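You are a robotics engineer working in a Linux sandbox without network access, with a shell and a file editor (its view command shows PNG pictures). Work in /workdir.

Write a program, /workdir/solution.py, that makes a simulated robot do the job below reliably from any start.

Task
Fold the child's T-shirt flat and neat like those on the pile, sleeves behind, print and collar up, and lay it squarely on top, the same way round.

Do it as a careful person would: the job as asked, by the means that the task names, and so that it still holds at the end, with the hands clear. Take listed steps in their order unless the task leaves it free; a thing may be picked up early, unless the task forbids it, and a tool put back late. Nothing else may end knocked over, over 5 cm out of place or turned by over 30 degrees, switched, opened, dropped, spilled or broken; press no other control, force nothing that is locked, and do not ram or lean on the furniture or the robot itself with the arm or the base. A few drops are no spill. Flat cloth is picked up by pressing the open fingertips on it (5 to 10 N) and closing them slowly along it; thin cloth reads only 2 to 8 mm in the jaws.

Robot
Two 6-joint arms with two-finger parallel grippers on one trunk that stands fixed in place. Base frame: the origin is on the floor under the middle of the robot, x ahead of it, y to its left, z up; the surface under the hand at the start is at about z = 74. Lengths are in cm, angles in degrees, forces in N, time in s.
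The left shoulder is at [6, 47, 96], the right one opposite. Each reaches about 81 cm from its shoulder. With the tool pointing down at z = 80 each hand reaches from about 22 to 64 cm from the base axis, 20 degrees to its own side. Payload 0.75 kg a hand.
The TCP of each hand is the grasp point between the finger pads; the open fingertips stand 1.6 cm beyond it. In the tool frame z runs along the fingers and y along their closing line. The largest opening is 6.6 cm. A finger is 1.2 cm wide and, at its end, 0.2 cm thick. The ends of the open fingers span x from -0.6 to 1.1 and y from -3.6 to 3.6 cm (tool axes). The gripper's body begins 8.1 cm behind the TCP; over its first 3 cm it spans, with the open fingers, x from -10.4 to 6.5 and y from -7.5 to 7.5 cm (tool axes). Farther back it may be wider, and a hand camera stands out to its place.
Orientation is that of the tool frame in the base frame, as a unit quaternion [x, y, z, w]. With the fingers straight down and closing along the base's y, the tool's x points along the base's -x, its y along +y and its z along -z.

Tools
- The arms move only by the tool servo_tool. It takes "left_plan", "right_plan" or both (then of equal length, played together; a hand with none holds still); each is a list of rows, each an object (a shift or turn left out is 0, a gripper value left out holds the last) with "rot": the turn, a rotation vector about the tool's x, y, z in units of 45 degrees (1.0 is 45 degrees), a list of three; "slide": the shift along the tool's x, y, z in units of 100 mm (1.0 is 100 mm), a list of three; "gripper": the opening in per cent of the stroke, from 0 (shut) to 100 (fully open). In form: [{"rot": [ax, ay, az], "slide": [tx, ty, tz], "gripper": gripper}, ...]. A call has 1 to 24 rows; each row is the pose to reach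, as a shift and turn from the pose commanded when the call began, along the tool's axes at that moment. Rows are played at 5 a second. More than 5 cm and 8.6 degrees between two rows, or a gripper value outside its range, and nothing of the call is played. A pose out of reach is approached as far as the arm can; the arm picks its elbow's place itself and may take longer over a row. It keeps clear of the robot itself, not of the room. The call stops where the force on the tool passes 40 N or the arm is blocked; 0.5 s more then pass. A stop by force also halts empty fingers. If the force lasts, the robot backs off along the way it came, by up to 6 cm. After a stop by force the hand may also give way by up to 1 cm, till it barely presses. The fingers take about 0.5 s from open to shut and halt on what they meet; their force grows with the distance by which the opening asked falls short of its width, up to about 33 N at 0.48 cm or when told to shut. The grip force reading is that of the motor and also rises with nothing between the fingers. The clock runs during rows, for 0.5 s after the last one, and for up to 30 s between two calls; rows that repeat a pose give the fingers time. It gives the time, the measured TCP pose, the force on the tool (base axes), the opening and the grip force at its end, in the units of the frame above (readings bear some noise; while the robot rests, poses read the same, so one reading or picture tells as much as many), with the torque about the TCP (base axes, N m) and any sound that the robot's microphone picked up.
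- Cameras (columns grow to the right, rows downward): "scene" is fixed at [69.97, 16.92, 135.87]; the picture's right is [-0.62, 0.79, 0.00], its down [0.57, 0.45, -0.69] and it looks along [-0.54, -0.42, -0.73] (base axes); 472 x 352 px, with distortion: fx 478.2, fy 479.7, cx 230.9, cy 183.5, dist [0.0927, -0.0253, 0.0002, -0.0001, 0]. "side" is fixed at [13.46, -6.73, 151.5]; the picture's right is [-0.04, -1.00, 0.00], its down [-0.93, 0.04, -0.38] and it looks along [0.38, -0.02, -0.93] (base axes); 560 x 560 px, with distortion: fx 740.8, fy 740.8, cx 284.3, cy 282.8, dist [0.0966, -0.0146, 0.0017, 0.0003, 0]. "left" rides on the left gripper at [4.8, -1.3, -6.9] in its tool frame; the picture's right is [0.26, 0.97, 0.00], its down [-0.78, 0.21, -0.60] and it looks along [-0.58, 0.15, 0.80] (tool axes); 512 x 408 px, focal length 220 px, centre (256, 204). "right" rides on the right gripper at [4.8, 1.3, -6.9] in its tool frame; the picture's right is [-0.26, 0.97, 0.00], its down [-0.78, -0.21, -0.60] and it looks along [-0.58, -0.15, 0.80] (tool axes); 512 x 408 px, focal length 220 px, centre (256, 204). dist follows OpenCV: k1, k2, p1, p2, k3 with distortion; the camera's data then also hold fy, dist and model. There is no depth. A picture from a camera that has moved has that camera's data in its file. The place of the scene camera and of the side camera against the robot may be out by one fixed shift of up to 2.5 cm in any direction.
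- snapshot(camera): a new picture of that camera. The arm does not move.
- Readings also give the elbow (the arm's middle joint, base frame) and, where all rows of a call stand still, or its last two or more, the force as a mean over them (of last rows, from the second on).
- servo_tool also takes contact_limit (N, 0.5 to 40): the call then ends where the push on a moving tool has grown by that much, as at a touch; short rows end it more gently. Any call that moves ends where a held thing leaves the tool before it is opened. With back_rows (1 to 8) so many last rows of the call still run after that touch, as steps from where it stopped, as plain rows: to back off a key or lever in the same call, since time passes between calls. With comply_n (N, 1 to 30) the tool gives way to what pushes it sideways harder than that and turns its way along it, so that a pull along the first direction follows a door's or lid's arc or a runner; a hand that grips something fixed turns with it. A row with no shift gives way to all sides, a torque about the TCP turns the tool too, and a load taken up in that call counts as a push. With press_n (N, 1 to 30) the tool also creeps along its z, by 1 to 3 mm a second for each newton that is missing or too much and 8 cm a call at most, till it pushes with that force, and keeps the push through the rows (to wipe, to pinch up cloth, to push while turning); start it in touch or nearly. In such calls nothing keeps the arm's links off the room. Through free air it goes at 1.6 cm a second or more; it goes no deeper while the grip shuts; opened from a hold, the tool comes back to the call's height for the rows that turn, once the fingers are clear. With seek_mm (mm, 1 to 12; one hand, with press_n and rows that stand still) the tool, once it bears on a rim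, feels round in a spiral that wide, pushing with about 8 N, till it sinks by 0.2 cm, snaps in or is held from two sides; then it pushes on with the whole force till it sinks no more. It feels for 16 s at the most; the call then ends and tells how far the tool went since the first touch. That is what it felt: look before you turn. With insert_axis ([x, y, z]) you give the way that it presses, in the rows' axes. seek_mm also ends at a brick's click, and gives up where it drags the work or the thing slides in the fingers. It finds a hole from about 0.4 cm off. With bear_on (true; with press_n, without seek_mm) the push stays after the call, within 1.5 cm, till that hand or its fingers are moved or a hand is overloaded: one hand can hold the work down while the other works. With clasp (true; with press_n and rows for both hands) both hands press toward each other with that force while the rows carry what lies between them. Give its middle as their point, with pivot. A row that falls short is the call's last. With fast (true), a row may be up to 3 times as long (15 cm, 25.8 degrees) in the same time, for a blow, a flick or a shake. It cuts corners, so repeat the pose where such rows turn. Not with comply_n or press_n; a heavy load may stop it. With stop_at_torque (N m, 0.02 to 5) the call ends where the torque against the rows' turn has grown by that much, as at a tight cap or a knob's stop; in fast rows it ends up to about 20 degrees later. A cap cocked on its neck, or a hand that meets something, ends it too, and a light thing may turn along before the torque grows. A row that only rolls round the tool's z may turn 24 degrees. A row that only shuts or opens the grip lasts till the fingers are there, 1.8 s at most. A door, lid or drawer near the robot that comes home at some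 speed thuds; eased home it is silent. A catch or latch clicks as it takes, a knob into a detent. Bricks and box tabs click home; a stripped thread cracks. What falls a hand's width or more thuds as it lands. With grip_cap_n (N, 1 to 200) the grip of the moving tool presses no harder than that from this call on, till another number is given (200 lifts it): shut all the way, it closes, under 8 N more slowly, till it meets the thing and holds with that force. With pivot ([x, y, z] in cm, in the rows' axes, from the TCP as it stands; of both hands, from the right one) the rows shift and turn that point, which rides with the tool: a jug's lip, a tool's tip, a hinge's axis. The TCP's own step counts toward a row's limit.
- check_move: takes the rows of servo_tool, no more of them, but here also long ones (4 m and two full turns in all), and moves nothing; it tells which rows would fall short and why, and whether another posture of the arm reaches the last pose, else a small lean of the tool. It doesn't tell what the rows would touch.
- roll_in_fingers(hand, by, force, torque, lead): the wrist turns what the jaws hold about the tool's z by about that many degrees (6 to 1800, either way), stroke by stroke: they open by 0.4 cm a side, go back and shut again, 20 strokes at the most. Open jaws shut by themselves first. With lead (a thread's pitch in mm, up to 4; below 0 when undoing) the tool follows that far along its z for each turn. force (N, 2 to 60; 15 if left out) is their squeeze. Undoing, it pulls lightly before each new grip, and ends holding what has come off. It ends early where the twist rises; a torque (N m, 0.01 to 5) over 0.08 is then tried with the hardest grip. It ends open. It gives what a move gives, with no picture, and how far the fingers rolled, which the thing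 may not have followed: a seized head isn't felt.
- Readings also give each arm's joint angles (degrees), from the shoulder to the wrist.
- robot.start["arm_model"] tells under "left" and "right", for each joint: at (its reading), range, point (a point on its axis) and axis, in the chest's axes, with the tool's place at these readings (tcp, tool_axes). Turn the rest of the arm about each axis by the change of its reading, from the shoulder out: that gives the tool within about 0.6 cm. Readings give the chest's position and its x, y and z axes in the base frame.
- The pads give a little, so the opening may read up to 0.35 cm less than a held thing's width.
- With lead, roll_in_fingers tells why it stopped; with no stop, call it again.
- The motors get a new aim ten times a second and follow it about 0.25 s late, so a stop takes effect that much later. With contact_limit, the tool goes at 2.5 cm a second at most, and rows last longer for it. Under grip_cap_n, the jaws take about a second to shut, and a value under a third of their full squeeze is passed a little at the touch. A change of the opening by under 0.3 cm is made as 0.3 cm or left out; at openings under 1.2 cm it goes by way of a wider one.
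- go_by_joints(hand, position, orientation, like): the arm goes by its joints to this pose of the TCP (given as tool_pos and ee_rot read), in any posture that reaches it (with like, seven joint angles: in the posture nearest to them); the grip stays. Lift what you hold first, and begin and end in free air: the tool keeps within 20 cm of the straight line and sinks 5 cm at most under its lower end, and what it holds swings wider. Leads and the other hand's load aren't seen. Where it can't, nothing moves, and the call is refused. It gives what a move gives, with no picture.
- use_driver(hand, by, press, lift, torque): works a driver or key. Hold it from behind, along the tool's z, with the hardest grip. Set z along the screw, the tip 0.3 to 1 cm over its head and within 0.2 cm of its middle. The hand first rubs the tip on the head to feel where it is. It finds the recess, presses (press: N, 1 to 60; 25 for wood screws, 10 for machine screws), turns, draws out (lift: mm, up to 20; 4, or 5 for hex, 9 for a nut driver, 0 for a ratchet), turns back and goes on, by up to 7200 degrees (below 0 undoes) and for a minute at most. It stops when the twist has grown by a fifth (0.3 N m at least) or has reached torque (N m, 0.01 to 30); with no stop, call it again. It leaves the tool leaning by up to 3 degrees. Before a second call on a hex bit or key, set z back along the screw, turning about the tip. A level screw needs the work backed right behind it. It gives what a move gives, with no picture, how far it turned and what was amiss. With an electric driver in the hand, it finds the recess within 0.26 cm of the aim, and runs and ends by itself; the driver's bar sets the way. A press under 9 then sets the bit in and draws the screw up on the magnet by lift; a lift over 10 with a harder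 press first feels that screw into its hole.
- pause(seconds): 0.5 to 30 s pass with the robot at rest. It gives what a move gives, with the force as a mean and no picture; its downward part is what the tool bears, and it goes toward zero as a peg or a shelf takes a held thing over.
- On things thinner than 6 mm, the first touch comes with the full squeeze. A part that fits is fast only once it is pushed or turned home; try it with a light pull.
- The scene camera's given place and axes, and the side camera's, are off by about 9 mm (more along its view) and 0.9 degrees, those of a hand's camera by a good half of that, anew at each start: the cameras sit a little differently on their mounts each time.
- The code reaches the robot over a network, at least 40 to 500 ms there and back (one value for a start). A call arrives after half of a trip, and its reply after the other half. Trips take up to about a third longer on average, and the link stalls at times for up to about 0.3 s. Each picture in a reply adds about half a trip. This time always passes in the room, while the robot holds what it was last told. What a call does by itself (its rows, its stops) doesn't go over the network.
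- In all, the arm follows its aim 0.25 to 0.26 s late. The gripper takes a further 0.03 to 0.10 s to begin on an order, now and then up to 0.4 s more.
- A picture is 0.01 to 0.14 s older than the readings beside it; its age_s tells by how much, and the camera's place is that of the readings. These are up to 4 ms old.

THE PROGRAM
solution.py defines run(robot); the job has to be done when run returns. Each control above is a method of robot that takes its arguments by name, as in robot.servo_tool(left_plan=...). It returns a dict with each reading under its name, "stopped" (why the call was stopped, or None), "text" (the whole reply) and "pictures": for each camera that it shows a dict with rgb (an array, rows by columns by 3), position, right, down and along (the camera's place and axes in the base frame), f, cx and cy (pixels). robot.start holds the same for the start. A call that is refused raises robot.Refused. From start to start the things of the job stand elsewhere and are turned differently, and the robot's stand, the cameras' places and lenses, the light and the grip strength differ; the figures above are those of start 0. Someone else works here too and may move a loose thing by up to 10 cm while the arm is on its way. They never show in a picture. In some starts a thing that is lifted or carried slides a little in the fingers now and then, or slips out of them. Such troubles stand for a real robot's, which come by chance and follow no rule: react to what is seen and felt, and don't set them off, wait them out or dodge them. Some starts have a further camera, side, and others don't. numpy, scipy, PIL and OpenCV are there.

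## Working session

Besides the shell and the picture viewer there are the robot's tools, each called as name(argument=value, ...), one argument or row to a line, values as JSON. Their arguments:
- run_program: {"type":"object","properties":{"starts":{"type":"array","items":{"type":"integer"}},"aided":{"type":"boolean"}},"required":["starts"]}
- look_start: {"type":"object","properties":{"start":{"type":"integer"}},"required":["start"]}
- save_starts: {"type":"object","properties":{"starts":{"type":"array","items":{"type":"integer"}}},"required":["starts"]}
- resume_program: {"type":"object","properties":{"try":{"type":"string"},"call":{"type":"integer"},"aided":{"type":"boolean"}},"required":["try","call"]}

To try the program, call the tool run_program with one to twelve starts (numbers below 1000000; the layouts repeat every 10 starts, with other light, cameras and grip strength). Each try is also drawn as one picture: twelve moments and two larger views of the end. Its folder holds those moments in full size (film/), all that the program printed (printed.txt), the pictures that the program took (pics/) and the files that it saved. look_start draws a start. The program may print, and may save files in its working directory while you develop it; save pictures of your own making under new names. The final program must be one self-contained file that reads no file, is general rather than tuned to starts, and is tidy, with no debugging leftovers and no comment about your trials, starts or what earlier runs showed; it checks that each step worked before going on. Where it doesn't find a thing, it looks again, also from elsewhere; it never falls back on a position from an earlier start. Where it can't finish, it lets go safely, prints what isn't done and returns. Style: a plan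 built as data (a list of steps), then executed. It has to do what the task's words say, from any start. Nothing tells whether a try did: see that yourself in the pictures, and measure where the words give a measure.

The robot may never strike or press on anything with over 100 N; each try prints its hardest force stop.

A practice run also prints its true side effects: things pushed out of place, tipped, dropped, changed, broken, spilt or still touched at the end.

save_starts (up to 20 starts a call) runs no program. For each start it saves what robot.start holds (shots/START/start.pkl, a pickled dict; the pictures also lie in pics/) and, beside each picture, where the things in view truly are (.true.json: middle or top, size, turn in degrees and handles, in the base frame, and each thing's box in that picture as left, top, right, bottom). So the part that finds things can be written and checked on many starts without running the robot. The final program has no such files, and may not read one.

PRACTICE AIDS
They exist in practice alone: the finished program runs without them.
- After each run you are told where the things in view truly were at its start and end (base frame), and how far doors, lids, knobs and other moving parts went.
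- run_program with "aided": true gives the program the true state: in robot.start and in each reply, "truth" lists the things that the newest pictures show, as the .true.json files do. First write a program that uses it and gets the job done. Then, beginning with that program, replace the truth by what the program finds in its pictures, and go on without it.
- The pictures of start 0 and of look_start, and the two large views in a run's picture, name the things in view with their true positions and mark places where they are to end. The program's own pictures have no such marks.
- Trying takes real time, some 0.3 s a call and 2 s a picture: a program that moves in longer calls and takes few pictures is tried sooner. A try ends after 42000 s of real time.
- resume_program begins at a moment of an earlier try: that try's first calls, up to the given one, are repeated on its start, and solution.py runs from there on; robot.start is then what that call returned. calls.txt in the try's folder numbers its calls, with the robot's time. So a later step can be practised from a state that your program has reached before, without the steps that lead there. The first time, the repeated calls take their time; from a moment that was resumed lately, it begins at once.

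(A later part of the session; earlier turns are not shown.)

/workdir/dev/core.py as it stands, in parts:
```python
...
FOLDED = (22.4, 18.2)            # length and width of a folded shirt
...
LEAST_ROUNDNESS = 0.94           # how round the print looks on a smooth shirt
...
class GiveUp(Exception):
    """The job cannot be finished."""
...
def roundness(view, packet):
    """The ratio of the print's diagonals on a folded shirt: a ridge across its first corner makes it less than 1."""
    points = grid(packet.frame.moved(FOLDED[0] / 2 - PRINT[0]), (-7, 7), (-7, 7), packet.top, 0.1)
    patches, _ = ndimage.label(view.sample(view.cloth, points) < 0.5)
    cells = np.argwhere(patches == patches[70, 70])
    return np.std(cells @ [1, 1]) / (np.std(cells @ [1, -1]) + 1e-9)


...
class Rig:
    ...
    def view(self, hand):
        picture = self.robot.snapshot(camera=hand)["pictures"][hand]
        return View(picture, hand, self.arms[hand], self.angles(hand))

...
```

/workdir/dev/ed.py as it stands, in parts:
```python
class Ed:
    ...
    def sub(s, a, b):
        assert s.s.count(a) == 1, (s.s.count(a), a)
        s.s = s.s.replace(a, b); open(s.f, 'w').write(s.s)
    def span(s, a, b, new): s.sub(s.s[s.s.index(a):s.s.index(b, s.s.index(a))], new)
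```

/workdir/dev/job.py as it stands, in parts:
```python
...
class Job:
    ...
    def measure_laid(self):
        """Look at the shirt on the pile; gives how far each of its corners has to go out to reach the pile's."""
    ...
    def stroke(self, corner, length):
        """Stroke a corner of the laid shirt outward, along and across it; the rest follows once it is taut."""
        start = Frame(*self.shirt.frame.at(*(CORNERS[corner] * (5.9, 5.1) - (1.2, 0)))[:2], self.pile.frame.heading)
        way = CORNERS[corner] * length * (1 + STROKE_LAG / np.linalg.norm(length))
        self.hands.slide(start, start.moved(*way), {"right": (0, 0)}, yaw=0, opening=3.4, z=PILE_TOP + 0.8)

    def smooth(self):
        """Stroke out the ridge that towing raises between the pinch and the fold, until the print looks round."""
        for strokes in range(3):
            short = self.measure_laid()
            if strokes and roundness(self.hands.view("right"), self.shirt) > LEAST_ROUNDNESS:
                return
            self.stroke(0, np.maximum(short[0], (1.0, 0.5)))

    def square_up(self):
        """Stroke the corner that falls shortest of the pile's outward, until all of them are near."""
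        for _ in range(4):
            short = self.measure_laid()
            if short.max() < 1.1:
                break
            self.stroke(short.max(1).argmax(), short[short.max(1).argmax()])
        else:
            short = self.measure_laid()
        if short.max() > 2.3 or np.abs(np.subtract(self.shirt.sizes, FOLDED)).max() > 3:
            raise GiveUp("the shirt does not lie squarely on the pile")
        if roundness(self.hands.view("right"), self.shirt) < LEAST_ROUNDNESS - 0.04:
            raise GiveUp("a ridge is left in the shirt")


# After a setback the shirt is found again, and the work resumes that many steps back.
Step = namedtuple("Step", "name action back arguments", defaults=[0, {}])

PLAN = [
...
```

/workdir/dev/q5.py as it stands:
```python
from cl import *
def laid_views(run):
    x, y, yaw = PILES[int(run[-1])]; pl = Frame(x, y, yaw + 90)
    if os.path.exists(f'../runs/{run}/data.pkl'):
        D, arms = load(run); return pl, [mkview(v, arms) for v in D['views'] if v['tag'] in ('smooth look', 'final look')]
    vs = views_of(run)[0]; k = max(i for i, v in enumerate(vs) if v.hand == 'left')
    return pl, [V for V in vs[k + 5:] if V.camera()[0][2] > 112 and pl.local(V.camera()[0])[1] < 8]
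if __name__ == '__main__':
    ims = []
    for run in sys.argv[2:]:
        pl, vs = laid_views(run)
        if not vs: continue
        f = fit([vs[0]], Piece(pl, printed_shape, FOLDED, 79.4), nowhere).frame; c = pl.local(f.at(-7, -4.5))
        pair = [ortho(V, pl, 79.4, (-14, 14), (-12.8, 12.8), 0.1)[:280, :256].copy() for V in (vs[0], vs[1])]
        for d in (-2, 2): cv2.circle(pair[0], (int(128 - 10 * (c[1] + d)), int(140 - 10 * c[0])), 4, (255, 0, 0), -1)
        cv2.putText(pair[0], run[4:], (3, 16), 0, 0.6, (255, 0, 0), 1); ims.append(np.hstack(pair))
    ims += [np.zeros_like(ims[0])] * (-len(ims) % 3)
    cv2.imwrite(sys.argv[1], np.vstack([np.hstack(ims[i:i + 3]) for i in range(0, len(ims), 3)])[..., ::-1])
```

```bash
cd /workdir/dev; cat core.py
```

```text
"""Fold the T-shirt that lies print down on the table and lay it on the pile.

The shirt is slid to where both hands reach, its sides are folded in, its collar half is folded down over the
hem, and the packet is slid beside the pile and towed onto it. Everything is measured with the hand cameras.
Lengths are in cm and angles in degrees.
"""
from collections import namedtuple

import cv2
import numpy as np
from scipy import ndimage
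from scipy.optimize import least_squares
from scipy.spatial.transform import Rotation

HANDS = ("left", "right")
SIDE = {"left": 1, "right": -1}
UP = np.array([0, 0, 1.0])
TABLE = 74.0                     # height of the table top
TIP = np.array([0, 0, 1.6])      # fingertips in the tool frame
STROKE = 6.6                     # largest opening of a gripper
REACH = 57.5                     # longest distance of a wrist from its shoulder that is used
NEAREST = 25.0                   # least x at which the hands work
JOINT_LAG = 0.5                  # how far a pressing hand trails its command
STROKE_LAG = 1.3                 # how far a hand goes before the cloth under it follows
JOINTS = [0, 1, 3, 4, 5, 6]      # the six real joints among the seven readings

# Half the outline of the garment: along it from the hem, and sideways from its middle line.
PATTERN = np.array([[0, 0], [0, 16.65], [26.4, 16.65], [24.8, 20.25], [33.9, 25.8], [34.6, 25.2],
                    [40.3, 15.5], [43.8, 6.8], [45.1, 5.2], [44.1, 3.6], [43.6, 1.7], [43.5, 0]])
MIDDLE = 22.5                    # distance of the garment's middle from its hem
SHOULDERS = 42.3                 # distance of the shoulder line from the hem, where the sides are folded
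HANGING = 47.3                   # height of the raised shoulders plus the distance of the hem ahead of them
CUFF = (32.0, 24.65)             # the point of a cuff by which it is taken
FOLDED = (22.4, 18.2)            # length and width of a folded shirt
PRINT = (14.2, 5.0)              # distance of the round print's middle from the collar's tips, and its radius
PILE_TOP = TABLE + 4.2           # height of the pile's top
PILE_RIM = TABLE + 2.5           # height of the outline that the pile shows from above
DROOP = 0.4                      # how much nearer a laid shirt looks from its right, as its far edge hangs down
CORNERS = np.array([[-1, -1], [-1, 1], [1, -1], [1, 1]])     # right and left of the fold, then of the collar

GLARE = 250                      # red value from which a pixel is too bright to tell its colour; cloth stays darker
LEAST_ROUNDNESS = 0.94           # how round the print looks on a smooth shirt
LEAST_SCORE = 0.45               # how well a shape must cover the cloth to count as found
MOST_MISFIT = 60                 # area by which the shirt may differ from the form that a step should give it
MOST_CHANGE = 25                 # area by which a thing may differ from how it was last seen
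MOST_SETBACKS = 8

# Where cloth is pinched: the point under the inner finger, the heading into the cloth, the hand's yaw and its splay.
Grip = namedtuple("Grip", "point inward yaw splay", defaults=[0])


class GiveUp(Exception):
    """The job cannot be finished."""


class Setback(GiveUp):
    """A step did not work, but left things so that it can be tried again."""


# ---------------------------------------------------------------- geometry

def vec(*values):
    return np.array(values, float)


def unit(heading):
    """Level unit vector with this heading (degrees)."""
    return vec(np.cos(np.radians(heading)), np.sin(np.radians(heading)), 0)


def heading_of(v):
    return np.degrees(np.arctan2(v[1], v[0]))


def wrap(angle):
    return (angle + 180) % 360 - 180


def turn(rotvec):
    """Matrix of a rotation vector in degrees."""
    return cv2.Rodrigues(np.radians(np.asarray(rotvec, float)))[0]


def rotvec_of(matrix):
    return Rotation.from_matrix(matrix).as_rotvec(degrees=True)


def tilted(angle, toward):
    """Rotation that swings downward fingers by an angle toward a heading."""
    return turn(angle * unit(toward - 90))


def upright(yaw):
    """Fingers down, closing across this heading."""
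    return turn([0, 0, yaw]) @ np.diag([-1.0, 1.0, -1.0])


class Frame:
    """Place of a flat thing on the table: its middle and the heading of its collar."""

    def __init__(self, x, y, heading):
        self.centre, self.heading = vec(x, y, 0), heading

    def at(self, along, across, z=TABLE):
        return self.centre + along * unit(self.heading) + across * unit(self.heading + 90) + [0, 0, z]

    def local(self, points):
        axes = np.array([unit(self.heading), unit(self.heading + 90)])[:, :2]
        return (np.asarray(points)[..., :2] - self.centre[:2]) @ axes.T

    def moved(self, along, across=0):
        return Frame(*self.at(along, across)[:2], self.heading)

    def reversed(self):
        return Frame(*self.centre[:2], wrap(self.heading + 180))

    def toward(self, other, share):
        """A frame at a share of the way to another; x, y and heading may each have their own share."""
        x, y, turned = share * np.r_[(other.centre - self.centre)[:2], wrap(other.heading - self.heading)]
        return Frame(self.centre[0] + x, self.centre[1] + y, self.heading + turned)

    def off(self, other):
        """Distance and angle from another frame."""
        return np.linalg.norm(self.centre - other.centre), abs(wrap(self.heading - other.heading))

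    def near(self, other, distance, angle):
        return all(np.less_equal(self.off(other), (distance, angle)))


ROOM = Frame(0, 0, 0)


def outside(points, polygon):
    """Signed distance of points from a polygon, positive outside."""
    step = np.roll(polygon, -1, 0) - polygon
    rel = points[:, None] - polygon
    share = np.clip((rel * step).sum(2) / ((step * step).sum(1) + 1e-9), 0, 1)
    distance = np.sqrt(((rel - share[..., None] * step) ** 2).sum(2).min(1))
    spans = (rel[..., 1] < 0) != (rel[..., 1] < step[:, 1])
    ahead = rel[..., 0] < rel[..., 1] * step[:, 0] / np.where(step[:, 1] == 0, 1e-9, step[:, 1])
    return np.where((spans & ahead).sum(1) % 2, -distance, distance)


def shirt_shape(points, *folds):
    """Signed distance from the spread shirt; a folded side, left first, has its half widths at hem and shoulder."""
    halves = [PATTERN, PATTERN]
    for side, (hem, shoulder) in enumerate(np.reshape(folds, (-1, 2))):
        top = np.interp(shoulder, PATTERN[7:4:-1, 1], PATTERN[7:4:-1, 0])
        halves[side] = np.vstack([[0, 0], [0, hem], [top, max(shoulder, 7.0)], PATTERN[7:]])
    return outside(points + [MIDDLE, 0], np.vstack([halves[0], halves[1][-2:0:-1] * [1, -1]]))


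def strip_shape(points, hem, left, right):
    """Signed distance from the shirt with both sides folded in, given its half widths."""
    return shirt_shape(points, hem, left, hem, right)


def packet_shape(points, length=FOLDED[0], width=FOLDED[1]):
    """Signed distance from a folded shirt."""
    top = np.vstack([[42.7, width / 2], PATTERN[7:]]) + [length / 2 - PATTERN[:, 0].max(), 0]
    half = np.vstack([[-length / 2, 0], [-length / 2, width / 2], top])
    return outside(points, np.vstack([half, half[-2:0:-1] * [1, -1]]))


def printed_shape(points, length=FOLDED[0], width=FOLDED[1]):
    """Signed distance from the teal part of a folded shirt that lies print up."""
    from_print = np.linalg.norm(points - [length / 2 - PRINT[0], 0], axis=1)
    return np.maximum(packet_shape(points, length, width), PRINT[1] - from_print)


class Piece(namedtuple("Piece", "frame shape sizes top")):
    """Cloth as it lies: its frame, its shape, the sizes that the shape takes and the height of its outline."""

    def outline(self, points):
        return self.shape(points, *self.sizes)

    def covers(self, points):
        return self.outline(self.frame.local(points)) < 2.5

    def at(self, frame):
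        return self._replace(frame=frame)

    def rigid(self):
        """The same piece with its sizes fixed."""
        return self._replace(shape=self.outline, sizes=())


def nowhere(points):
    return np.zeros(len(points), bool)


def soften(errors):
    """Residuals under a Cauchy loss, so that stray points carry little weight."""
    return np.sign(errors) * np.sqrt(np.log1p(errors ** 2))


# ---------------------------------------------------------------- arms

class Arm:
    """Kinematics of one arm, with the errors of its joint readings and of its camera's mount."""

    def __init__(self, start, hand):
        model, chest = start["arm_model"][hand], vec(*start["chest position"])
        self.axes = np.array(model["axis"], float)[JOINTS]
        self.points = np.array(model["point"], float)[JOINTS] + chest
        self.zero = np.array(model["at"], float)[JOINTS]
        self.range = np.array(model["range"], float)[JOINTS]
        self.tool = np.array(model["tool_axes"], float).T
        self.tip = vec(*model["tcp"]) + chest + self.tool @ TIP
        self.shoulder = self.points[1]
        self.hand_length = np.linalg.norm(self.tip - self.points[4])
        self.errors = np.zeros(12)       # six joint offsets, then the camera's turn and shift

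    def forward(self, angles):
        """Fingertip, tool axes and Jacobian at these joint angles."""
        rot, shift, axes, points = np.eye(3), np.zeros(3), [], []
        for axis, point, angle in zip(self.axes, self.points, angles - self.zero):
            axes.append(rot @ axis)
            points.append(rot @ point + shift)
            joint = turn(axis * angle)
            shift, rot = shift + rot @ (point - joint @ point), rot @ joint
        tip = rot @ self.tip + shift
        jacobian = np.vstack([np.radians(np.cross(axes, tip - np.array(points))).T, np.array(axes).T])
        return tip, rot @ self.tool, jacobian

    def inverse(self, tip, rot, angles):
        """Joint angles near the given ones that reach a pose."""
        for _ in range(30):
            now, now_rot, jacobian = self.forward(angles)
            miss = np.r_[tip - now, rotvec_of(rot @ now_rot.T)]
            if np.abs(miss).max() < 0.02:
                break
            step = np.linalg.solve(jacobian.T @ jacobian + 1e-4 * np.eye(6), jacobian.T @ miss)
            angles = angles + step * min(1, 20 / np.abs(step).max())
        return angles

    def stretch(self, tip, rot):
        """Distance of the wrist from the shoulder."""
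        return np.linalg.norm(tip - self.hand_length * rot[:, 2] - self.shoulder)

    def within_reach(self, tip, rot, toward=None):
        """The orientation, leant as far as it takes to reach the tip: away from the shoulder, or toward a heading."""
        toward = heading_of(tip - self.shoulder) if toward is None else toward
        for angle in np.arange(0, 55, 0.5):
            leant = tilted(angle, toward) @ rot
            if self.stretch(tip, leant) <= REACH:
                break
        return leant


# ---------------------------------------------------------------- pictures

def cloth_and_table(rgb):
    """Masks of the teal cloth and of the bare table."""
    red, green, blue = cv2.GaussianBlur(rgb.astype(np.float32), (0, 0), 0.8).transpose(2, 0, 1)
    cloth = ((green - red) / (green + red + 20) > 0.12) & (green > 35)
    warmth = np.where((red > 90) & (red > green), red / (blue + 1), 0)
    wood = np.median(warmth[warmth > 1.1]) if (warmth > 1.1).any() else np.inf
    table = (warmth > max(1.1, 0.88 * wood)) | (red > GLARE)
    return [ndimage.binary_opening(mask, np.ones((3, 3))) for mask in (cloth, table)]


def cloth_edges(rgb, cloth):
    """Sub-pixel points at which cloth borders on something brighter and warmer than a gripper."""
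    image = cv2.GaussianBlur(rgb.astype(np.float32), (0, 0), 0.8)
    found = [np.zeros((0, 2))]
    for contour in cv2.findContours(cloth.astype(np.uint8), cv2.RETR_LIST, cv2.CHAIN_APPROX_NONE)[0]:
        if cv2.contourArea(contour) < 400:
            continue
        line = ndimage.gaussian_filter1d(contour[:, 0].astype(float), 2, axis=0, mode="wrap")
        normal = (np.roll(line, -1, 0) - np.roll(line, 1, 0))[:, ::-1] * [-1, 1]
        normal /= np.linalg.norm(normal, axis=1, keepdims=True) + 1e-9
        line, normal = line[::5], normal[::5]
        probes = (line[:, None] + np.arange(-4, 4.1, 0.5)[:, None] * normal[:, None]).astype(np.float32)
        colours = cv2.remap(image, probes[..., 0], probes[..., 1], cv2.INTER_LINEAR)
        inner, outer = colours[:, 0], colours[:, -1]
        good = ((probes > 1) & (probes < vec(*rgb.shape[1::-1]) - 2)).all((1, 2))
        good &= (outer[:, 0] > 0.8 * inner[:, 1]) & (outer[:, 0] > np.minimum(outer[:, 2], GLARE))
        good &= inner[:, 1] > 1.2 * inner[:, 0]
        warmth = colours[..., 0] - colours[..., 1]
        share = np.clip((warmth - warmth[:, :1]) / (warmth[:, -1:] - warmth[:, :1] + 1e-6), 0, 1)
        found.append((line + (4.25 - 0.5 * share.sum(1))[:, None] * normal)[good])
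    return np.vstack(found)


class View:
    """A picture from a hand camera, with the arm's posture as it was taken."""

    def __init__(self, picture, hand, arm, angles):
        self.hand, self.arm, self.angles, self.rgb = hand, arm, angles, picture["rgb"]
        self.focal, self.middle = picture["f"], vec(picture["cx"], picture["cy"])
        self.tip, rot, _ = arm.forward(angles)
        self.mount = rot.T @ (vec(*picture["position"]) - self.tip)
        self.mount_axes = rot.T @ np.array([picture["right"], picture["down"], picture["along"]], float).T
        self.cloth, self.table = cloth_and_table(self.rgb)
        self.edges = cloth_edges(self.rgb, self.cloth)

    def camera(self, errors=None):
        errors = self.arm.errors if errors is None else errors
        tip, rot, _ = self.arm.forward(self.angles + errors[:6])
        return tip + rot @ (self.mount + errors[9:]), rot @ turn(errors[6:9]) @ self.mount_axes

    def on_plane(self, pixels, z, errors=None):
        """Where pixels lie on a level plane, and how far that is from the camera."""
        place, axes = self.camera(errors)
        rays = np.c_[(pixels - self.middle) / self.focal, np.ones(len(pixels))] @ axes.T
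        offsets = rays * ((z - place[2]) / np.minimum(rays[:, 2], -1e-3))[:, None]
        return place[:2] + offsets[:, :2], np.linalg.norm(offsets, axis=1)

    def sample(self, image, points):
        """Values of an image of this view at points in the room; zero where it does not show them."""
        place, axes = self.camera()
        seen = (points - place) @ axes
        pixels = (seen[..., :2] / np.maximum(seen[..., 2:], 1e-3) * self.focal + self.middle).astype(np.float32)
        pixels = np.clip(pixels, -9, 9999)
        return cv2.remap(image.astype(np.float32), pixels[..., 0], pixels[..., 1], cv2.INTER_LINEAR)


def grid(frame, along, across, z, step=1.0):
    """Points of a level grid in a frame, as an array of rows along it and columns across it."""
    a, b = np.meshgrid(np.arange(*along, step), np.arange(*across, step), indexing="ij")
    return frame.at(a[..., None], b[..., None], z)


def cloth_map(views, points):
    """From +1 where the views agree on cloth to -1 where they agree on table; 0 where none sees either."""
    cloth = sum(view.sample(view.cloth, points) for view in views)
    table = sum(view.sample(view.table, points) for view in views)
    return (cloth - table) / np.maximum(cloth + table, 1)


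def search(views, piece, ignore):
    """The piece placed where it best covers the cloth in the views, anywhere on the table, and how well (up to 1).

    What contradicts a place weighs far more than what is not seen of it. A piece with a frame is not turned round.
    """
    points = grid(ROOM, (-20, 130), (-120, 120), piece.top)
    seen = cloth_map(views, points).astype(np.float32)
    seen[ignore(points.reshape(-1, 3)).reshape(seen.shape)] = 0
    patch = grid(ROOM, (-34, 35), (-34, 35), piece.top)
    places = []
    for heading in np.arange(-180, 180, 5) if piece.frame is None else piece.frame.heading + np.arange(-90, 91, 5):
        distance = piece.outline(Frame(0, 0, heading).local(patch).reshape(-1, 2)).reshape(patch.shape[:2])
        pattern = np.where(distance < 0, 1, np.where(distance < 5, -1, 0)).astype(np.float32)
        pattern /= np.abs(pattern).sum()
        scores = cv2.matchTemplate(seen, pattern, cv2.TM_CCORR)
        contradicted = cv2.matchTemplate(np.abs(seen), np.abs(pattern), cv2.TM_CCORR) - scores
        _, merit, _, (column, row) = cv2.minMaxLoc(scores - 2 * contradicted)
        places.append((merit, scores[row, column], Frame(*points[row + 34, column + 34, :2], wrap(heading))))
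    _, score, frame = max(places, key=lambda place: place[0])
    return piece.at(frame), score


def compare(views, piece, ignore):
    """The areas of bare table within a piece and of stray cloth around it, and the share of it seen as cloth."""
    points = grid(piece.frame, (-34, 35), (-34, 35), piece.top)
    listed = points.reshape(-1, 3)
    distance = piece.outline(piece.frame.local(listed)).reshape(points.shape[:2])
    around = (distance < 10) & ~ignore(listed).reshape(distance.shape)
    bare, stray, seen = np.zeros((3, *distance.shape), bool)
    for view in views:
        place = view.camera()[0]
        slant = np.linalg.norm(points[..., :2] - place[:2], axis=2) / (place[2] - piece.top)
        cloth, table = ((view.sample(mask, points) > 0.5) & (slant < 1.3) for mask in (view.cloth, view.table))
        margin = 1.2 + 1.5 * slant
        bare |= table & (distance < -margin)
        stray |= cloth & (distance > margin) & around
        seen |= cloth
    return (bare & ~seen).sum(), stray.sum(), seen[distance < 0].mean()


def roundness(view, packet):
    """The ratio of the print's diagonals on a folded shirt: a ridge across its first corner makes it less than 1."""
    points = grid(packet.frame.moved(FOLDED[0] / 2 - PRINT[0]), (-7, 7), (-7, 7), packet.top, 0.1)
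    patches, _ = ndimage.label(view.sample(view.cloth, points) < 0.5)
    cells = np.argwhere(patches == patches[70, 70])
    return np.std(cells @ [1, 1]) / (np.std(cells @ [1, -1]) + 1e-9)


def calibrate(views, frame, ignore):
    """The arms' errors and the spread shirt's place, fitted to its edges, and the share of each view that fits."""
    spread = np.r_[np.tile([2.5] * 6 + [0.5] * 3 + [0.35] * 3, 2), 50, 50, 90, 0.01]
    first = np.r_[np.zeros(24), frame.centre[:2], frame.heading, 1]

    def misses(x, view, pixels):
        errors = x[:12] if view.hand == HANDS[0] else x[12:24]
        points, reach = view.on_plane(pixels, TABLE + 0.25, errors)
        return shirt_shape(Frame(*x[24:27]).local(points) / x[27]) / np.maximum(reach / 30, 0.6), points, reach

    def near_outline(x, view, gate):
        miss, points, reach = misses(x, view, view.edges)
        return view.edges[(np.abs(miss) < gate) & (reach < 60) & ~ignore(points)]

    def residuals(x, chosen, scale):
        parts = [0.4 * soften(misses(x, view, pixels)[0] / scale) for view, pixels in chosen]
        for view, _ in chosen:       # the fingertips are close to where they are read
            errors = x[:6] if view.hand == HANDS[0] else x[12:18]
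            parts.append((view.arm.forward(view.angles + errors)[0] - view.tip) / 1.2)
        return np.concatenate(parts + [(x - first) / spread])

    x = first
    for scale, gate in ((2.0, 8.0), (0.6, 4.0), (0.15, 2.0)):
        chosen = [(view, near_outline(x, view, gate)) for view in views]
        chosen = [(view, pixels[::1 + len(pixels) // 80]) for view, pixels in chosen]
        x = least_squares(residuals, x, x_scale=np.minimum(spread, 2), args=(chosen, scale), max_nfev=15).x
    counts = [(len(near_outline(x, view, 0.4)), len(near_outline(x, view, 5))) for view in views]
    fits = [close / near for close, near in counts if near >= 25]
    return dict(zip(HANDS, (x[:12], x[12:24]))), Frame(*x[24:27]), fits


def fit(views, piece, ignore, swing=60):
    """The piece with its frame and sizes fitted to the cloth's edges; swing tells how freely it may turn."""
    points = []
    for view in views:
        found, reach = view.on_plane(view.edges, piece.top)
        points.append(found[(reach < 60) & ~ignore(found)])
    points = np.vstack(points)
    first = np.r_[piece.frame.centre[:2], piece.frame.heading, piece.sizes]
    spread = np.r_[30, 30, swing, np.full(len(piece.sizes), 2.0)]

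    def misses(x, chosen):
        return piece.shape(Frame(*x[:3]).local(chosen), *x[3:])

    def residuals(x, chosen, scale):
        return np.r_[soften(misses(x, chosen) / scale), (x - first) / spread]

    x = first
    for scale, gate in ((2.0, 6.0), (0.7, 3.0), (0.3, 2.0)):
        chosen = points[np.abs(misses(x, points)) < gate]
        x = least_squares(residuals, x, args=(chosen, scale), max_nfev=20).x
    return piece._replace(frame=Frame(*x[:3]), sizes=tuple(x[3:]))


# ---------------------------------------------------------------- motion

class Rig:
    """Both arms, moved by true fingertip poses. A row is (tip, orientation, opening in cm)."""

    def __init__(self, robot):
        self.robot, self.reply = robot, robot.start
        self.arms = {hand: Arm(robot.start, hand) for hand in HANDS}
        self.order = {}      # the pose last commanded, in the robot's own uncorrected terms
        self.goal = {}       # the row last asked for
        self.trim = {hand: np.zeros(3) for hand in HANDS}
        for hand in HANDS:
            self.adopt(hand, self.width(hand))

    def angles(self, hand):
        return np.array(self.reply[hand + "_joint angles"], float)[JOINTS]

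    def width(self, hand):
        return self.reply[hand + "_grip_width"]

    def pose(self, hand):
        arm = self.arms[hand]
        return arm.forward(self.angles(hand) + arm.errors[:6])[:2]

    def reading(self, hand):
        rot = Rotation.from_quat(self.reply[hand + "_ee_rot"]).as_matrix()
        return vec(*self.reply[hand + "_tool_pos"]) + rot @ TIP, rot

    def adopt(self, hand, opening):
        """Take the pose at which the hand stands as the commanded one."""
        self.order[hand], self.goal[hand] = self.reading(hand), (*self.pose(hand), opening)
        self.trim[hand] = np.zeros(3)

    def recover_order(self, hand):
        """Pressing shifts the command along the fingers; tell how far from the force and the arm's springiness."""
        tip, rot = self.order[hand]
        now = self.reading(hand)[0]
        give = np.sum((now - self.arms[hand].shoulder)[:2] ** 2) / 18000
        height = now[2] - self.reply[hand + "_force"][2] * give
        self.order[hand] = (tip + rot[:, 2] * (height - tip[2]) / rot[2, 2], rot)

    def play(self, paths, **options):
        """Play rows for one or both hands together; False if the robot stopped them."""
        orders = {}
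        for hand, path in paths.items():
            arm, orders[hand] = self.arms[hand], []
            angles = self.angles(hand)
            for tip, rot, opening in path:
                angles = arm.inverse(tip + self.trim[hand], rot, angles)
                if (angles < arm.range[:, 0]).any() or (angles > arm.range[:, 1]).any():
                    raise GiveUp(f"the {hand} arm cannot reach {np.round(tip)}")
                orders[hand].append((*arm.forward(angles - arm.errors[:6])[:2], opening))
        orders = self.subdivided(orders)
        for first in range(0, len(next(iter(orders.values()))), 24):
            plans = {}
            for hand, rows in orders.items():
                rows, (origin, axes) = rows[first:first + 24], self.order[hand]
                plans[hand + "_plan"] = [
                    {"slide": (axes.T @ (tip - origin - (rot - axes) @ TIP) / 10).tolist(),
                     "rot": (rotvec_of(axes.T @ rot) / 45).tolist(),
                     "gripper": float(np.clip(100 * opening / STROKE, 0, 100))} for tip, rot, opening in rows]
            self.reply = self.robot.servo_tool(**plans, **options)
            self.order.update({hand: rows[first:first + 24][-1][:2] for hand, rows in orders.items()})
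            if self.reply["stopped"]:
                for hand, path in paths.items():
                    self.adopt(hand, path[-1][2])
                return False
        for hand, path in paths.items():
            self.goal[hand] = path[-1]
            if "press_n" in options:
                self.recover_order(hand)
        return True

    def subdivided(self, orders):
        """The same rows with more put in wherever a step is too long for the robot."""
        last = {hand: (*self.order[hand], self.goal[hand][2]) for hand in orders}
        result = {hand: [] for hand in orders}
        for rows in zip(*orders.values()):
            count = max(steps_between(last[hand], row, 4.8, 8.3) for hand, row in zip(orders, rows))
            for hand, row in zip(orders, rows):
                result[hand] += between(last[hand], row, count)
                last[hand] = row
        return result

    def move(self, goals, pace=4.4):
        """Move in straight lines; a hand is leant on the way where it would not reach."""
        count = max(steps_between(self.goal[hand], row, pace) for hand, row in goals.items())
        self.trim.update({hand: np.zeros(3) for hand in goals})
        paths = {hand: self.reachable(hand, between(self.goal[hand], row, count)) for hand, row in goals.items()}
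        if not self.play(paths):
            raise Setback("an arm was stopped on its way")

    def reachable(self, hand, rows):
        return [(tip, self.arms[hand].within_reach(tip, rot), opening) for tip, rot, opening in rows]

    def steer(self, hands, shift=(0, 0, 0)):
        """Make up for what the soft joints fall short of the last row, while moving on by a small shift."""
        paths = {}
        for hand in hands:
            tip, rot, opening = self.goal[hand]
            self.trim[hand] = np.clip(self.trim[hand] + tip - self.pose(hand)[0], -2, 2)
            paths[hand] = [(tip + np.multiply(shift, share), rot, opening) for share in (0.6, 1)]
        self.play(paths)

    def view(self, hand):
        picture = self.robot.snapshot(camera=hand)["pictures"][hand]
        return View(picture, hand, self.arms[hand], self.angles(hand))

    def viewpoint(self, hand, target, yaw, height, lean=0):
        """A row from which the part of the picture that the fingers leave free is centred on a target."""
        arm = self.arms[hand]
        for angle in np.arange(lean, 60, 1.0):
            rot = tilted(angle, heading_of(target - arm.shoulder)) @ upright(yaw)
            sight = rot @ vec(-0.19, 0, 0.98)
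            tip = target + sight * height / sight[2] - rot @ vec(4.8, 0, -8.5)
            if arm.stretch(tip, rot) < REACH - 2:
                break
        return np.maximum(tip, [27, -np.inf, -np.inf]), rot, STROKE


def lean_and_yaw(rot):
    """An orientation as the rotation vector that leans the fingers (x, y) and their yaw."""
    fingers = rot[:, 2]
    lean = np.degrees(np.arccos(np.clip(-fingers[2], -1, 1))) * unit(heading_of(fingers) - 90)
    return vec(*lean[:2], heading_of(-(turn(-lean) @ rot)[:, 0]))


def steps_between(a, b, pace, swing=7.5):
    """Rows needed from one row to another."""
    angle = np.linalg.norm(lean_and_yaw(b[1]) - lean_and_yaw(a[1]))
    return max(1, int(np.ceil(np.linalg.norm(b[0] - a[0]) / pace)), int(np.ceil(angle / swing)))


def blend(a, b, share):
    """The row at a share of the way from one row to another."""
    first, last = (np.r_[tip, lean_and_yaw(rot), opening] for tip, rot, opening in (a, b))
    x = first + (last - first) * share
    return x[:3], turn([x[3], x[4], 0]) @ upright(x[5]), x[6]


def shares(count):
    return np.linspace(0, 1, count + 1)[1:]


def between(a, b, count):
    """Evenly spaced rows after one row up to another."""
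    return [blend(a, b, share) for share in shares(count)]


def shifted(row, shift):
    return row[0] + shift, row[1], row[2]
```

```bash
cd /workdir/dev; cat ed.py; cat mk.sh; echo ----; cat cl.py; echo ----; cat q8.py; echo ----; cat sq.py; echo ---; cat v15.py; ls ../runs | tail -15
```

```text
class Ed:
    def __init__(s, f): s.f = f; s.s = open(f).read()
    def sub(s, a, b):
        assert s.s.count(a) == 1, (s.s.count(a), a)
        s.s = s.s.replace(a, b); open(s.f, 'w').write(s.s)
    def span(s, a, b, new): s.sub(s.s[s.s.index(a):s.s.index(b, s.s.index(a))], new)
cd /workdir/dev; cat core.py hooks.py job.py tail.py $1 > ../solution.py
----
"""usage: cl.py out runs... -> replays the calibration of clean runs and measures the laid shirt against the true pile"""
import sys, glob, json, pickle, os
from PIL import Image
from p1 import *
PILES = {0: (41.8, -45.9, -74), 1: (45.2, -32.6, -118), 2: (43.3, -32.3, -106), 3: (41.5, -40.5, -104), 4: (48.2, -34.6, -62), 5: (51.1, -56.3, -106), 6: (38.8, -52.4, -70), 7: (43.7, -50.4, -65), 8: (42.3, -28.5, -91), 9: (39.6, -35.3, -72)}
def views_of(run):
    if os.path.exists(f'/tmp/cl_{run}.pkl'): return pickle.load(open(f'/tmp/cl_{run}.pkl', 'rb'))
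    k = int(run.split('start')[1]); S = pickle.load(open(f'/workdir/shots/{k}/start.pkl', 'rb')); arms = {h: Arm(S, h) for h in HANDS}
    q = {h: np.array(S[h + '_joint angles'], float)[JOINTS] for h in HANDS}; q0 = dict(q); mount = {}; out = []
    for f in sorted(glob.glob(f'/workdir/runs/{run}/pics/*_left.json') + glob.glob(f'/workdir/runs/{run}/pics/*_right.json')):
        h = 'left' if 'left' in f else 'right'; P = json.load(open(f)); P['rgb'] = np.array(Image.open(f[:-4] + 'png').convert('RGB'))
        if h not in mount: V = View(P, h, arms[h], q[h]); mount[h] = V.mount, V.mount_axes; continue
        rot = np.array([P['right'], P['down'], P['along']]).T @ mount[h][1].T; u, _, w = np.linalg.svd(rot); rot = u @ w
        tip = vec(*P['position']) - rot @ mount[h][0]; a = q0[h]; t0, r0, _ = arms[h].forward(a)
        for t, r, _ in between((t0, r0, 0), (tip, rot, 0), 8): a = arms[h].inverse(t, r, a)
        out.append(View(P, h, arms[h], a))
    sh, _ = search(out[:6], Piece(None, shirt_shape, (), TABLE + .3), nowhere)
    errors, fr, fits = calibrate(out[:12], sh.frame, search(out[2:6], Piece(None, printed_shape, (), PILE_RIM), nowhere)[0].covers)
    for h in HANDS: arms[h].errors = errors[h]
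    pickle.dump((out, fr, fits), open(f'/tmp/cl_{run}.pkl', 'wb')); return out, fr, fits
if __name__ == '__main__':
    np.set_printoptions(precision=1, suppress=True, linewidth=220, sign=' ', floatmode='fixed'); ims = []
    for run in sys.argv[2:]:
        vs, fr, fits = views_of(run); x, y, yaw = PILES[int(run[-1])]; pl = Frame(x, y, yaw + 90); V = vs[-1]
        f = fit([V], Piece(pl, printed_shape, FOLDED, 79.4), nowhere)
        e = pl.local(V.on_plane(V.edges, 79.0)[0]); e = e[(np.abs(e) < 16).all(1)]
        print(run[4:], 'cal', round(min(fits), 2), 'middle', pl.local(f.frame.centre), 'turn', round(wrap(f.frame.heading - pl.heading), 1), 'size', np.array(f.sizes), 'outline along', np.percentile(e[:, 0], [1, 99]), 'across', np.percentile(e[:, 1], [1, 99]))
        im = ortho(V, pl, 79.4, (-16, 16), (-12.8, 12.8), 0.1 / 1.5)[:480, :384].copy(); cv2.rectangle(im, (192 - 142, 240 - 172), (192 + 142, 240 + 172), (255, 0, 0), 1)
        cv2.putText(im, run[4:], (3, 16), 0, 0.6, (255, 0, 0), 1); ims.append(im[30:450]); cv2.putText(ims[-1], run[4:], (3, 16), 0, 0.6, (255, 0, 0), 1)
    ims += [np.zeros_like(ims[0])] * (-len(ims) % 4)
    cv2.imwrite(sys.argv[1], np.vstack([np.hstack(ims[i:i + 4]) for i in range(0, len(ims), 4)])[..., ::-1])
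----
"""every look at the laid shirt, in order"""
from q5 import *
np.set_printoptions(precision=1, suppress=True, linewidth=220, sign=' ', floatmode='fixed')
rows = []; N = 7
for run in sys.argv[2:]:
    x, y, yaw = PILES[int(run[-1])]; pl = Frame(x, y, yaw + 90); vs = views_of(run)[0]; k = max(i for i, v in enumerate(vs) if v.hand == 'left')
    vs = [V for V in vs[k + 5:] if V.camera()[0][2] > 112.5 and pl.local(V.camera()[0])[1] < 8]; row = []; last = None; print(run)
    for V in vs:
        if last is not None and np.abs(V.rgb.astype(float) - last.rgb).mean() < 4 and np.linalg.norm(V.camera()[0] - last.camera()[0]) < 0.1: continue
        last = V; f = fit([V], Piece(pl, printed_shape, FOLDED, 79.4), nowhere); r = roundness(V, f)
        im = ortho(V, pl, 79.4, (-14, 14), (-12.8, 12.8), 0.117)[:239, :219].copy(); cv2.putText(im, f'{run[9:]} {r:.2f}', (3, 14), 0, 0.5, (255, 0, 0), 1); row.append(im)
        print('  ', round(r, 2), pl.local(f.frame.centre), round(wrap(f.frame.heading - pl.heading), 1), np.array(f.sizes))
    rows.append(np.hstack((row + [np.zeros_like(row[0])] * N)[:N]))
cv2.imwrite(sys.argv[1], np.vstack(rows)[..., ::-1])
----
"""usage: sq.py out runs... -> half fold, docked, as laid, final of clean runs"""
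from cl import *
rows = []
for run in sys.argv[2:]:
    vs, fr, _ = views_of(run); x, y, yaw = PILES[int(run[-1])]; pl = Frame(x, y, yaw + 90); row = []
    k = max(i for i, v in enumerate(vs) if v.hand == 'left')
    def cut(V, f, z):
        return ortho(V, f, z, (-14, 14), (-12.8, 12.8), 0.1)[:280, :256].copy()
    h, _ = search(vs[k:k + 2], Piece(Frame(40, 0, 0), printed_shape, FOLDED, TABLE + 1.2), Piece(pl, printed_shape, (), 76).covers)
    row += [cut(vs[k], h.frame, 75.4), cut(vs[k + 1], h.frame, 75.4)]
    for V in vs[k + 2:]:
        c = V.camera()[0]; l = pl.local(c)
        if c[2] > 104 and l[1] > 8: row.append(cut(V, pl.moved(0, 25), 75.4))
        elif c[2] > 112: row.append(cut(V, pl, 79.4))
    row = (row + [np.zeros_like(row[0])] * 6)[:6]; cv2.putText(row[0], run[4:], (3, 16), 0, 0.6, (255, 0, 0), 1); rows.append(np.hstack(row))
cv2.imwrite(sys.argv[1], np.vstack(rows)[..., ::-1])
---
VAR = {}
def extra(job): pass
019_start141
019_start142
019_start148
024_start400
024_start401
024_start402
024_start403
024_start404
024_start405
024_start406
024_start407
024_start408
024_start409
024_start418
024_start419
```

```bash
cd /workdir/dev; python3 q8.py /tmp/a.png 024_start400 024_start402 024_start403 024_start404 024_start406 024_start418 024_start419 2>&1 | tail -60
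```

```text
024_start400
   0.87 [ 1.0  0.0] 0.4 [ 22.4  19.6]
   0.96 [ 0.7 -0.3] -1.2 [ 22.7  19.6]
   0.96 [ 0.6 -0.3] -1.4 [ 22.7  19.6]
   0.96 [ 0.6 -0.3] -1.3 [ 22.7  19.6]
024_start402
   0.94 [-1.0 -0.6] 4.8 [ 22.7  19.6]
   0.97 [-1.4 -0.8] 4.4 [ 22.8  19.6]
   0.97 [-1.4 -0.8] 4.4 [ 22.7  19.6]
   0.98 [ 0.4 -0.2] 0.6 [ 22.7  19.6]
024_start403
   0.8 [ 0.0 -0.1] 0.3 [ 21.7  19.9]
   0.94 [-0.6 -0.5] -0.6 [ 22.3  20.0]
   0.94 [-0.6 -0.5] -0.6 [ 22.3  20.0]
   0.94 [-0.6 -0.5] -0.4 [ 22.4  20.0]
024_start404
   0.83 [ 0.5  0.5] 1.1 [ 22.1  18.9]
   0.94 [ 0.1  0.4] -0.3 [ 22.4  18.7]
   0.94 [ 0.0  0.4] -0.4 [ 22.4  18.7]
   0.94 [ 0.1  0.4] -0.4 [ 22.4  18.7]
   0.94 [ 0.0  0.4] -0.3 [ 22.4  18.7]
024_start406
   0.81 [ 0.5  0.4] -0.2 [ 22.0  19.5]
   0.87 [ 0.2  0.3] -0.4 [ 22.3  19.5]
   0.87 [ 0.2  0.3] -0.5 [ 22.2  19.5]
   0.94 [-0.4 -0.0] -2.5 [ 22.2  19.7]
   0.94 [-0.4 -0.0] -2.5 [ 22.2  19.7]
   0.99 [-0.9 -0.4] -4.5 [ 22.4  19.9]
   0.8 [ 0.1 -0.7] -0.2 [ 22.3  20.5]
024_start418
   0.84 [-0.0  0.4] 2.1 [ 21.9  18.9]
   0.96 [-0.6  0.2] 0.5 [ 22.4  19.1]
   0.96 [-0.6  0.2] 0.6 [ 22.4  19.1]
   0.96 [-0.6  0.2] 0.6 [ 22.4  19.1]
   0.96 [-0.6  0.2] 0.5 [ 22.4  19.0]
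024_start419
   0.79 [ 0.1  0.3] 1.2 [ 21.7  18.8]
   0.93 [-0.3  0.1] -0.7 [ 22.2  18.7]
   0.98 [-1.2 -0.6] -2.9 [ 22.3  18.9]
   0.98 [-1.2 -0.6] -2.9 [ 22.3  18.9]
   0.87 [-0.0 -0.9] -0.3 [ 22.3  19.5]
```

View /tmp/a.png

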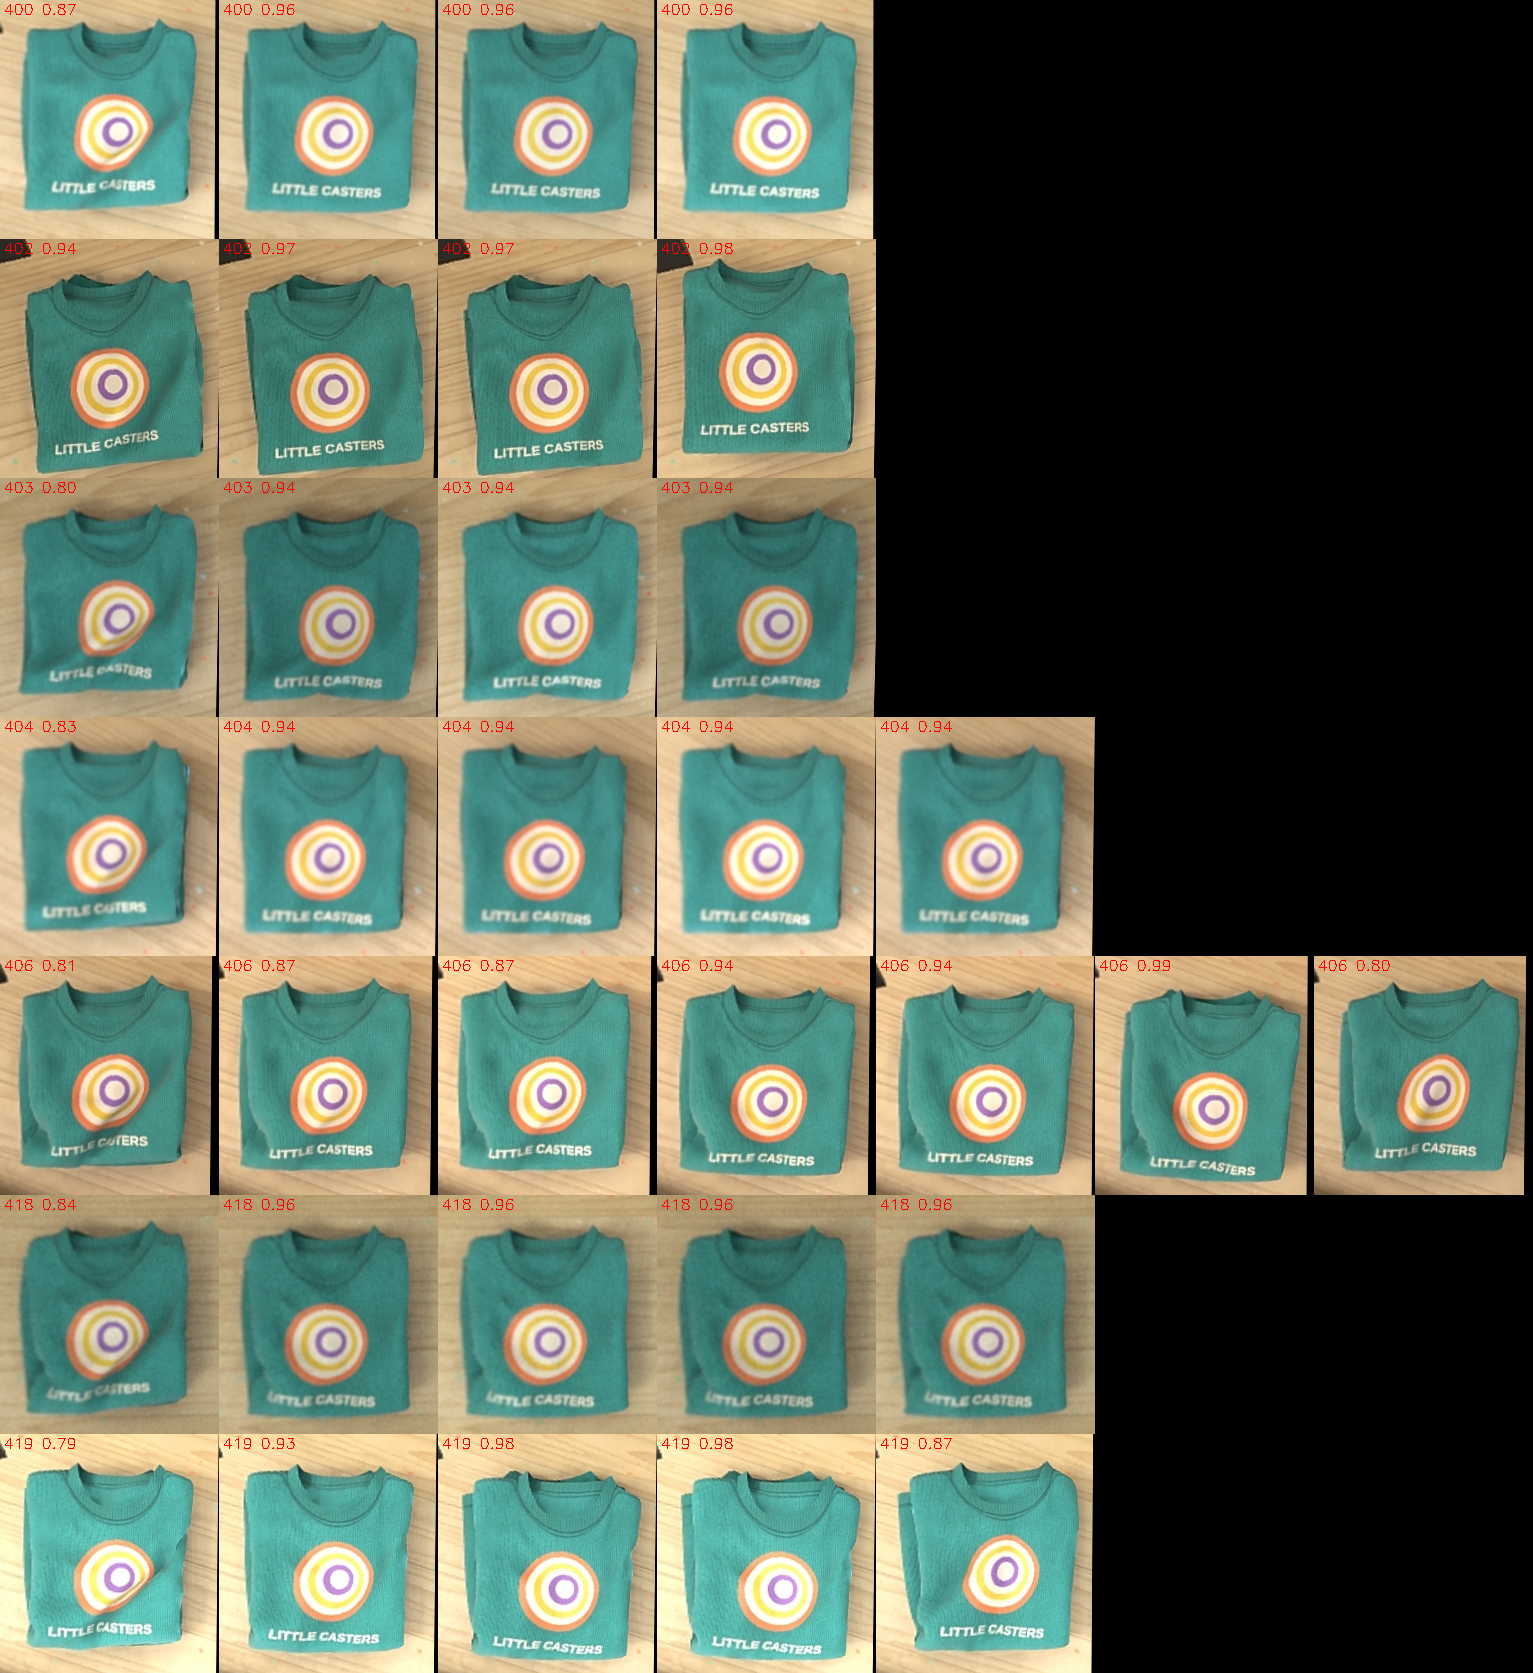

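```bash
cd /workdir/dev; cp core.py core_020.py; cp job.py job_020.py; python3 - <<'E'
from ed import Ed
c = Ed('core.py')
c.sub("CORNERS = np.array([[-1, -1], [-1, 1], [1, -1], [1, 1]])     # right and left of the fold, then of the collar",
      "CORNERS = np.array([[-1, -1], [1, 1], [-1, 1], [1, -1]])     # along and across a folded shirt, by diagonals")
c.sub("LEAST_ROUNDNESS = 0.94 ", "LEAST_ROUNDNESS = 0.92 ")
j = Ed('job.py')
j.sub("np.maximum(short[0], (1.0, 0.5))", "np.maximum(short[0], (0.95, 0.65))")
j.span("    def square_up(self):", "\n\n# After a setback", '''    def square_up(self):
        """Stroke the shirt out to the pile's corners, only along the diagonal that keeps that ridge flat."""
        short = self.measure_laid()
        for _ in range(4):
            corner = short[:2].max(1).argmax()
            if short[corner].max() < 1.1:
                break
            self.stroke(corner, short[corner])
            short = self.measure_laid()
        if short.max() > 2.3 or np.abs(np.subtract(self.shirt.sizes, FOLDED)).max() > 3:
            raise GiveUp("the shirt does not lie squarely on the pile")
        if roundness(self.hands.view("right"), self.shirt) < LEAST_ROUNDNESS - 0.02:
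            raise GiveUp("a ridge is left in the shirt")
''')
E
sh mk.sh v15.py; for i in 0 3 5 8; do python3 fake.py $i 2>&1 | tail -2; done; cat core.py job.py > ../solution.py; cp ../solution.py clean_025.py; python3 -m pyflakes ../solution.py
```

```text
start 0
  time 179 ['The shirt lies folded on the pile.\n']
start 3
  time 178 ['The shirt lies folded on the pile.\n']
start 5
  time 181 ['The shirt lies folded on the pile.\n']
start 8
  time 178 ['The shirt lies folded on the pile.\n']
python3.13: No module named pyflakes
```

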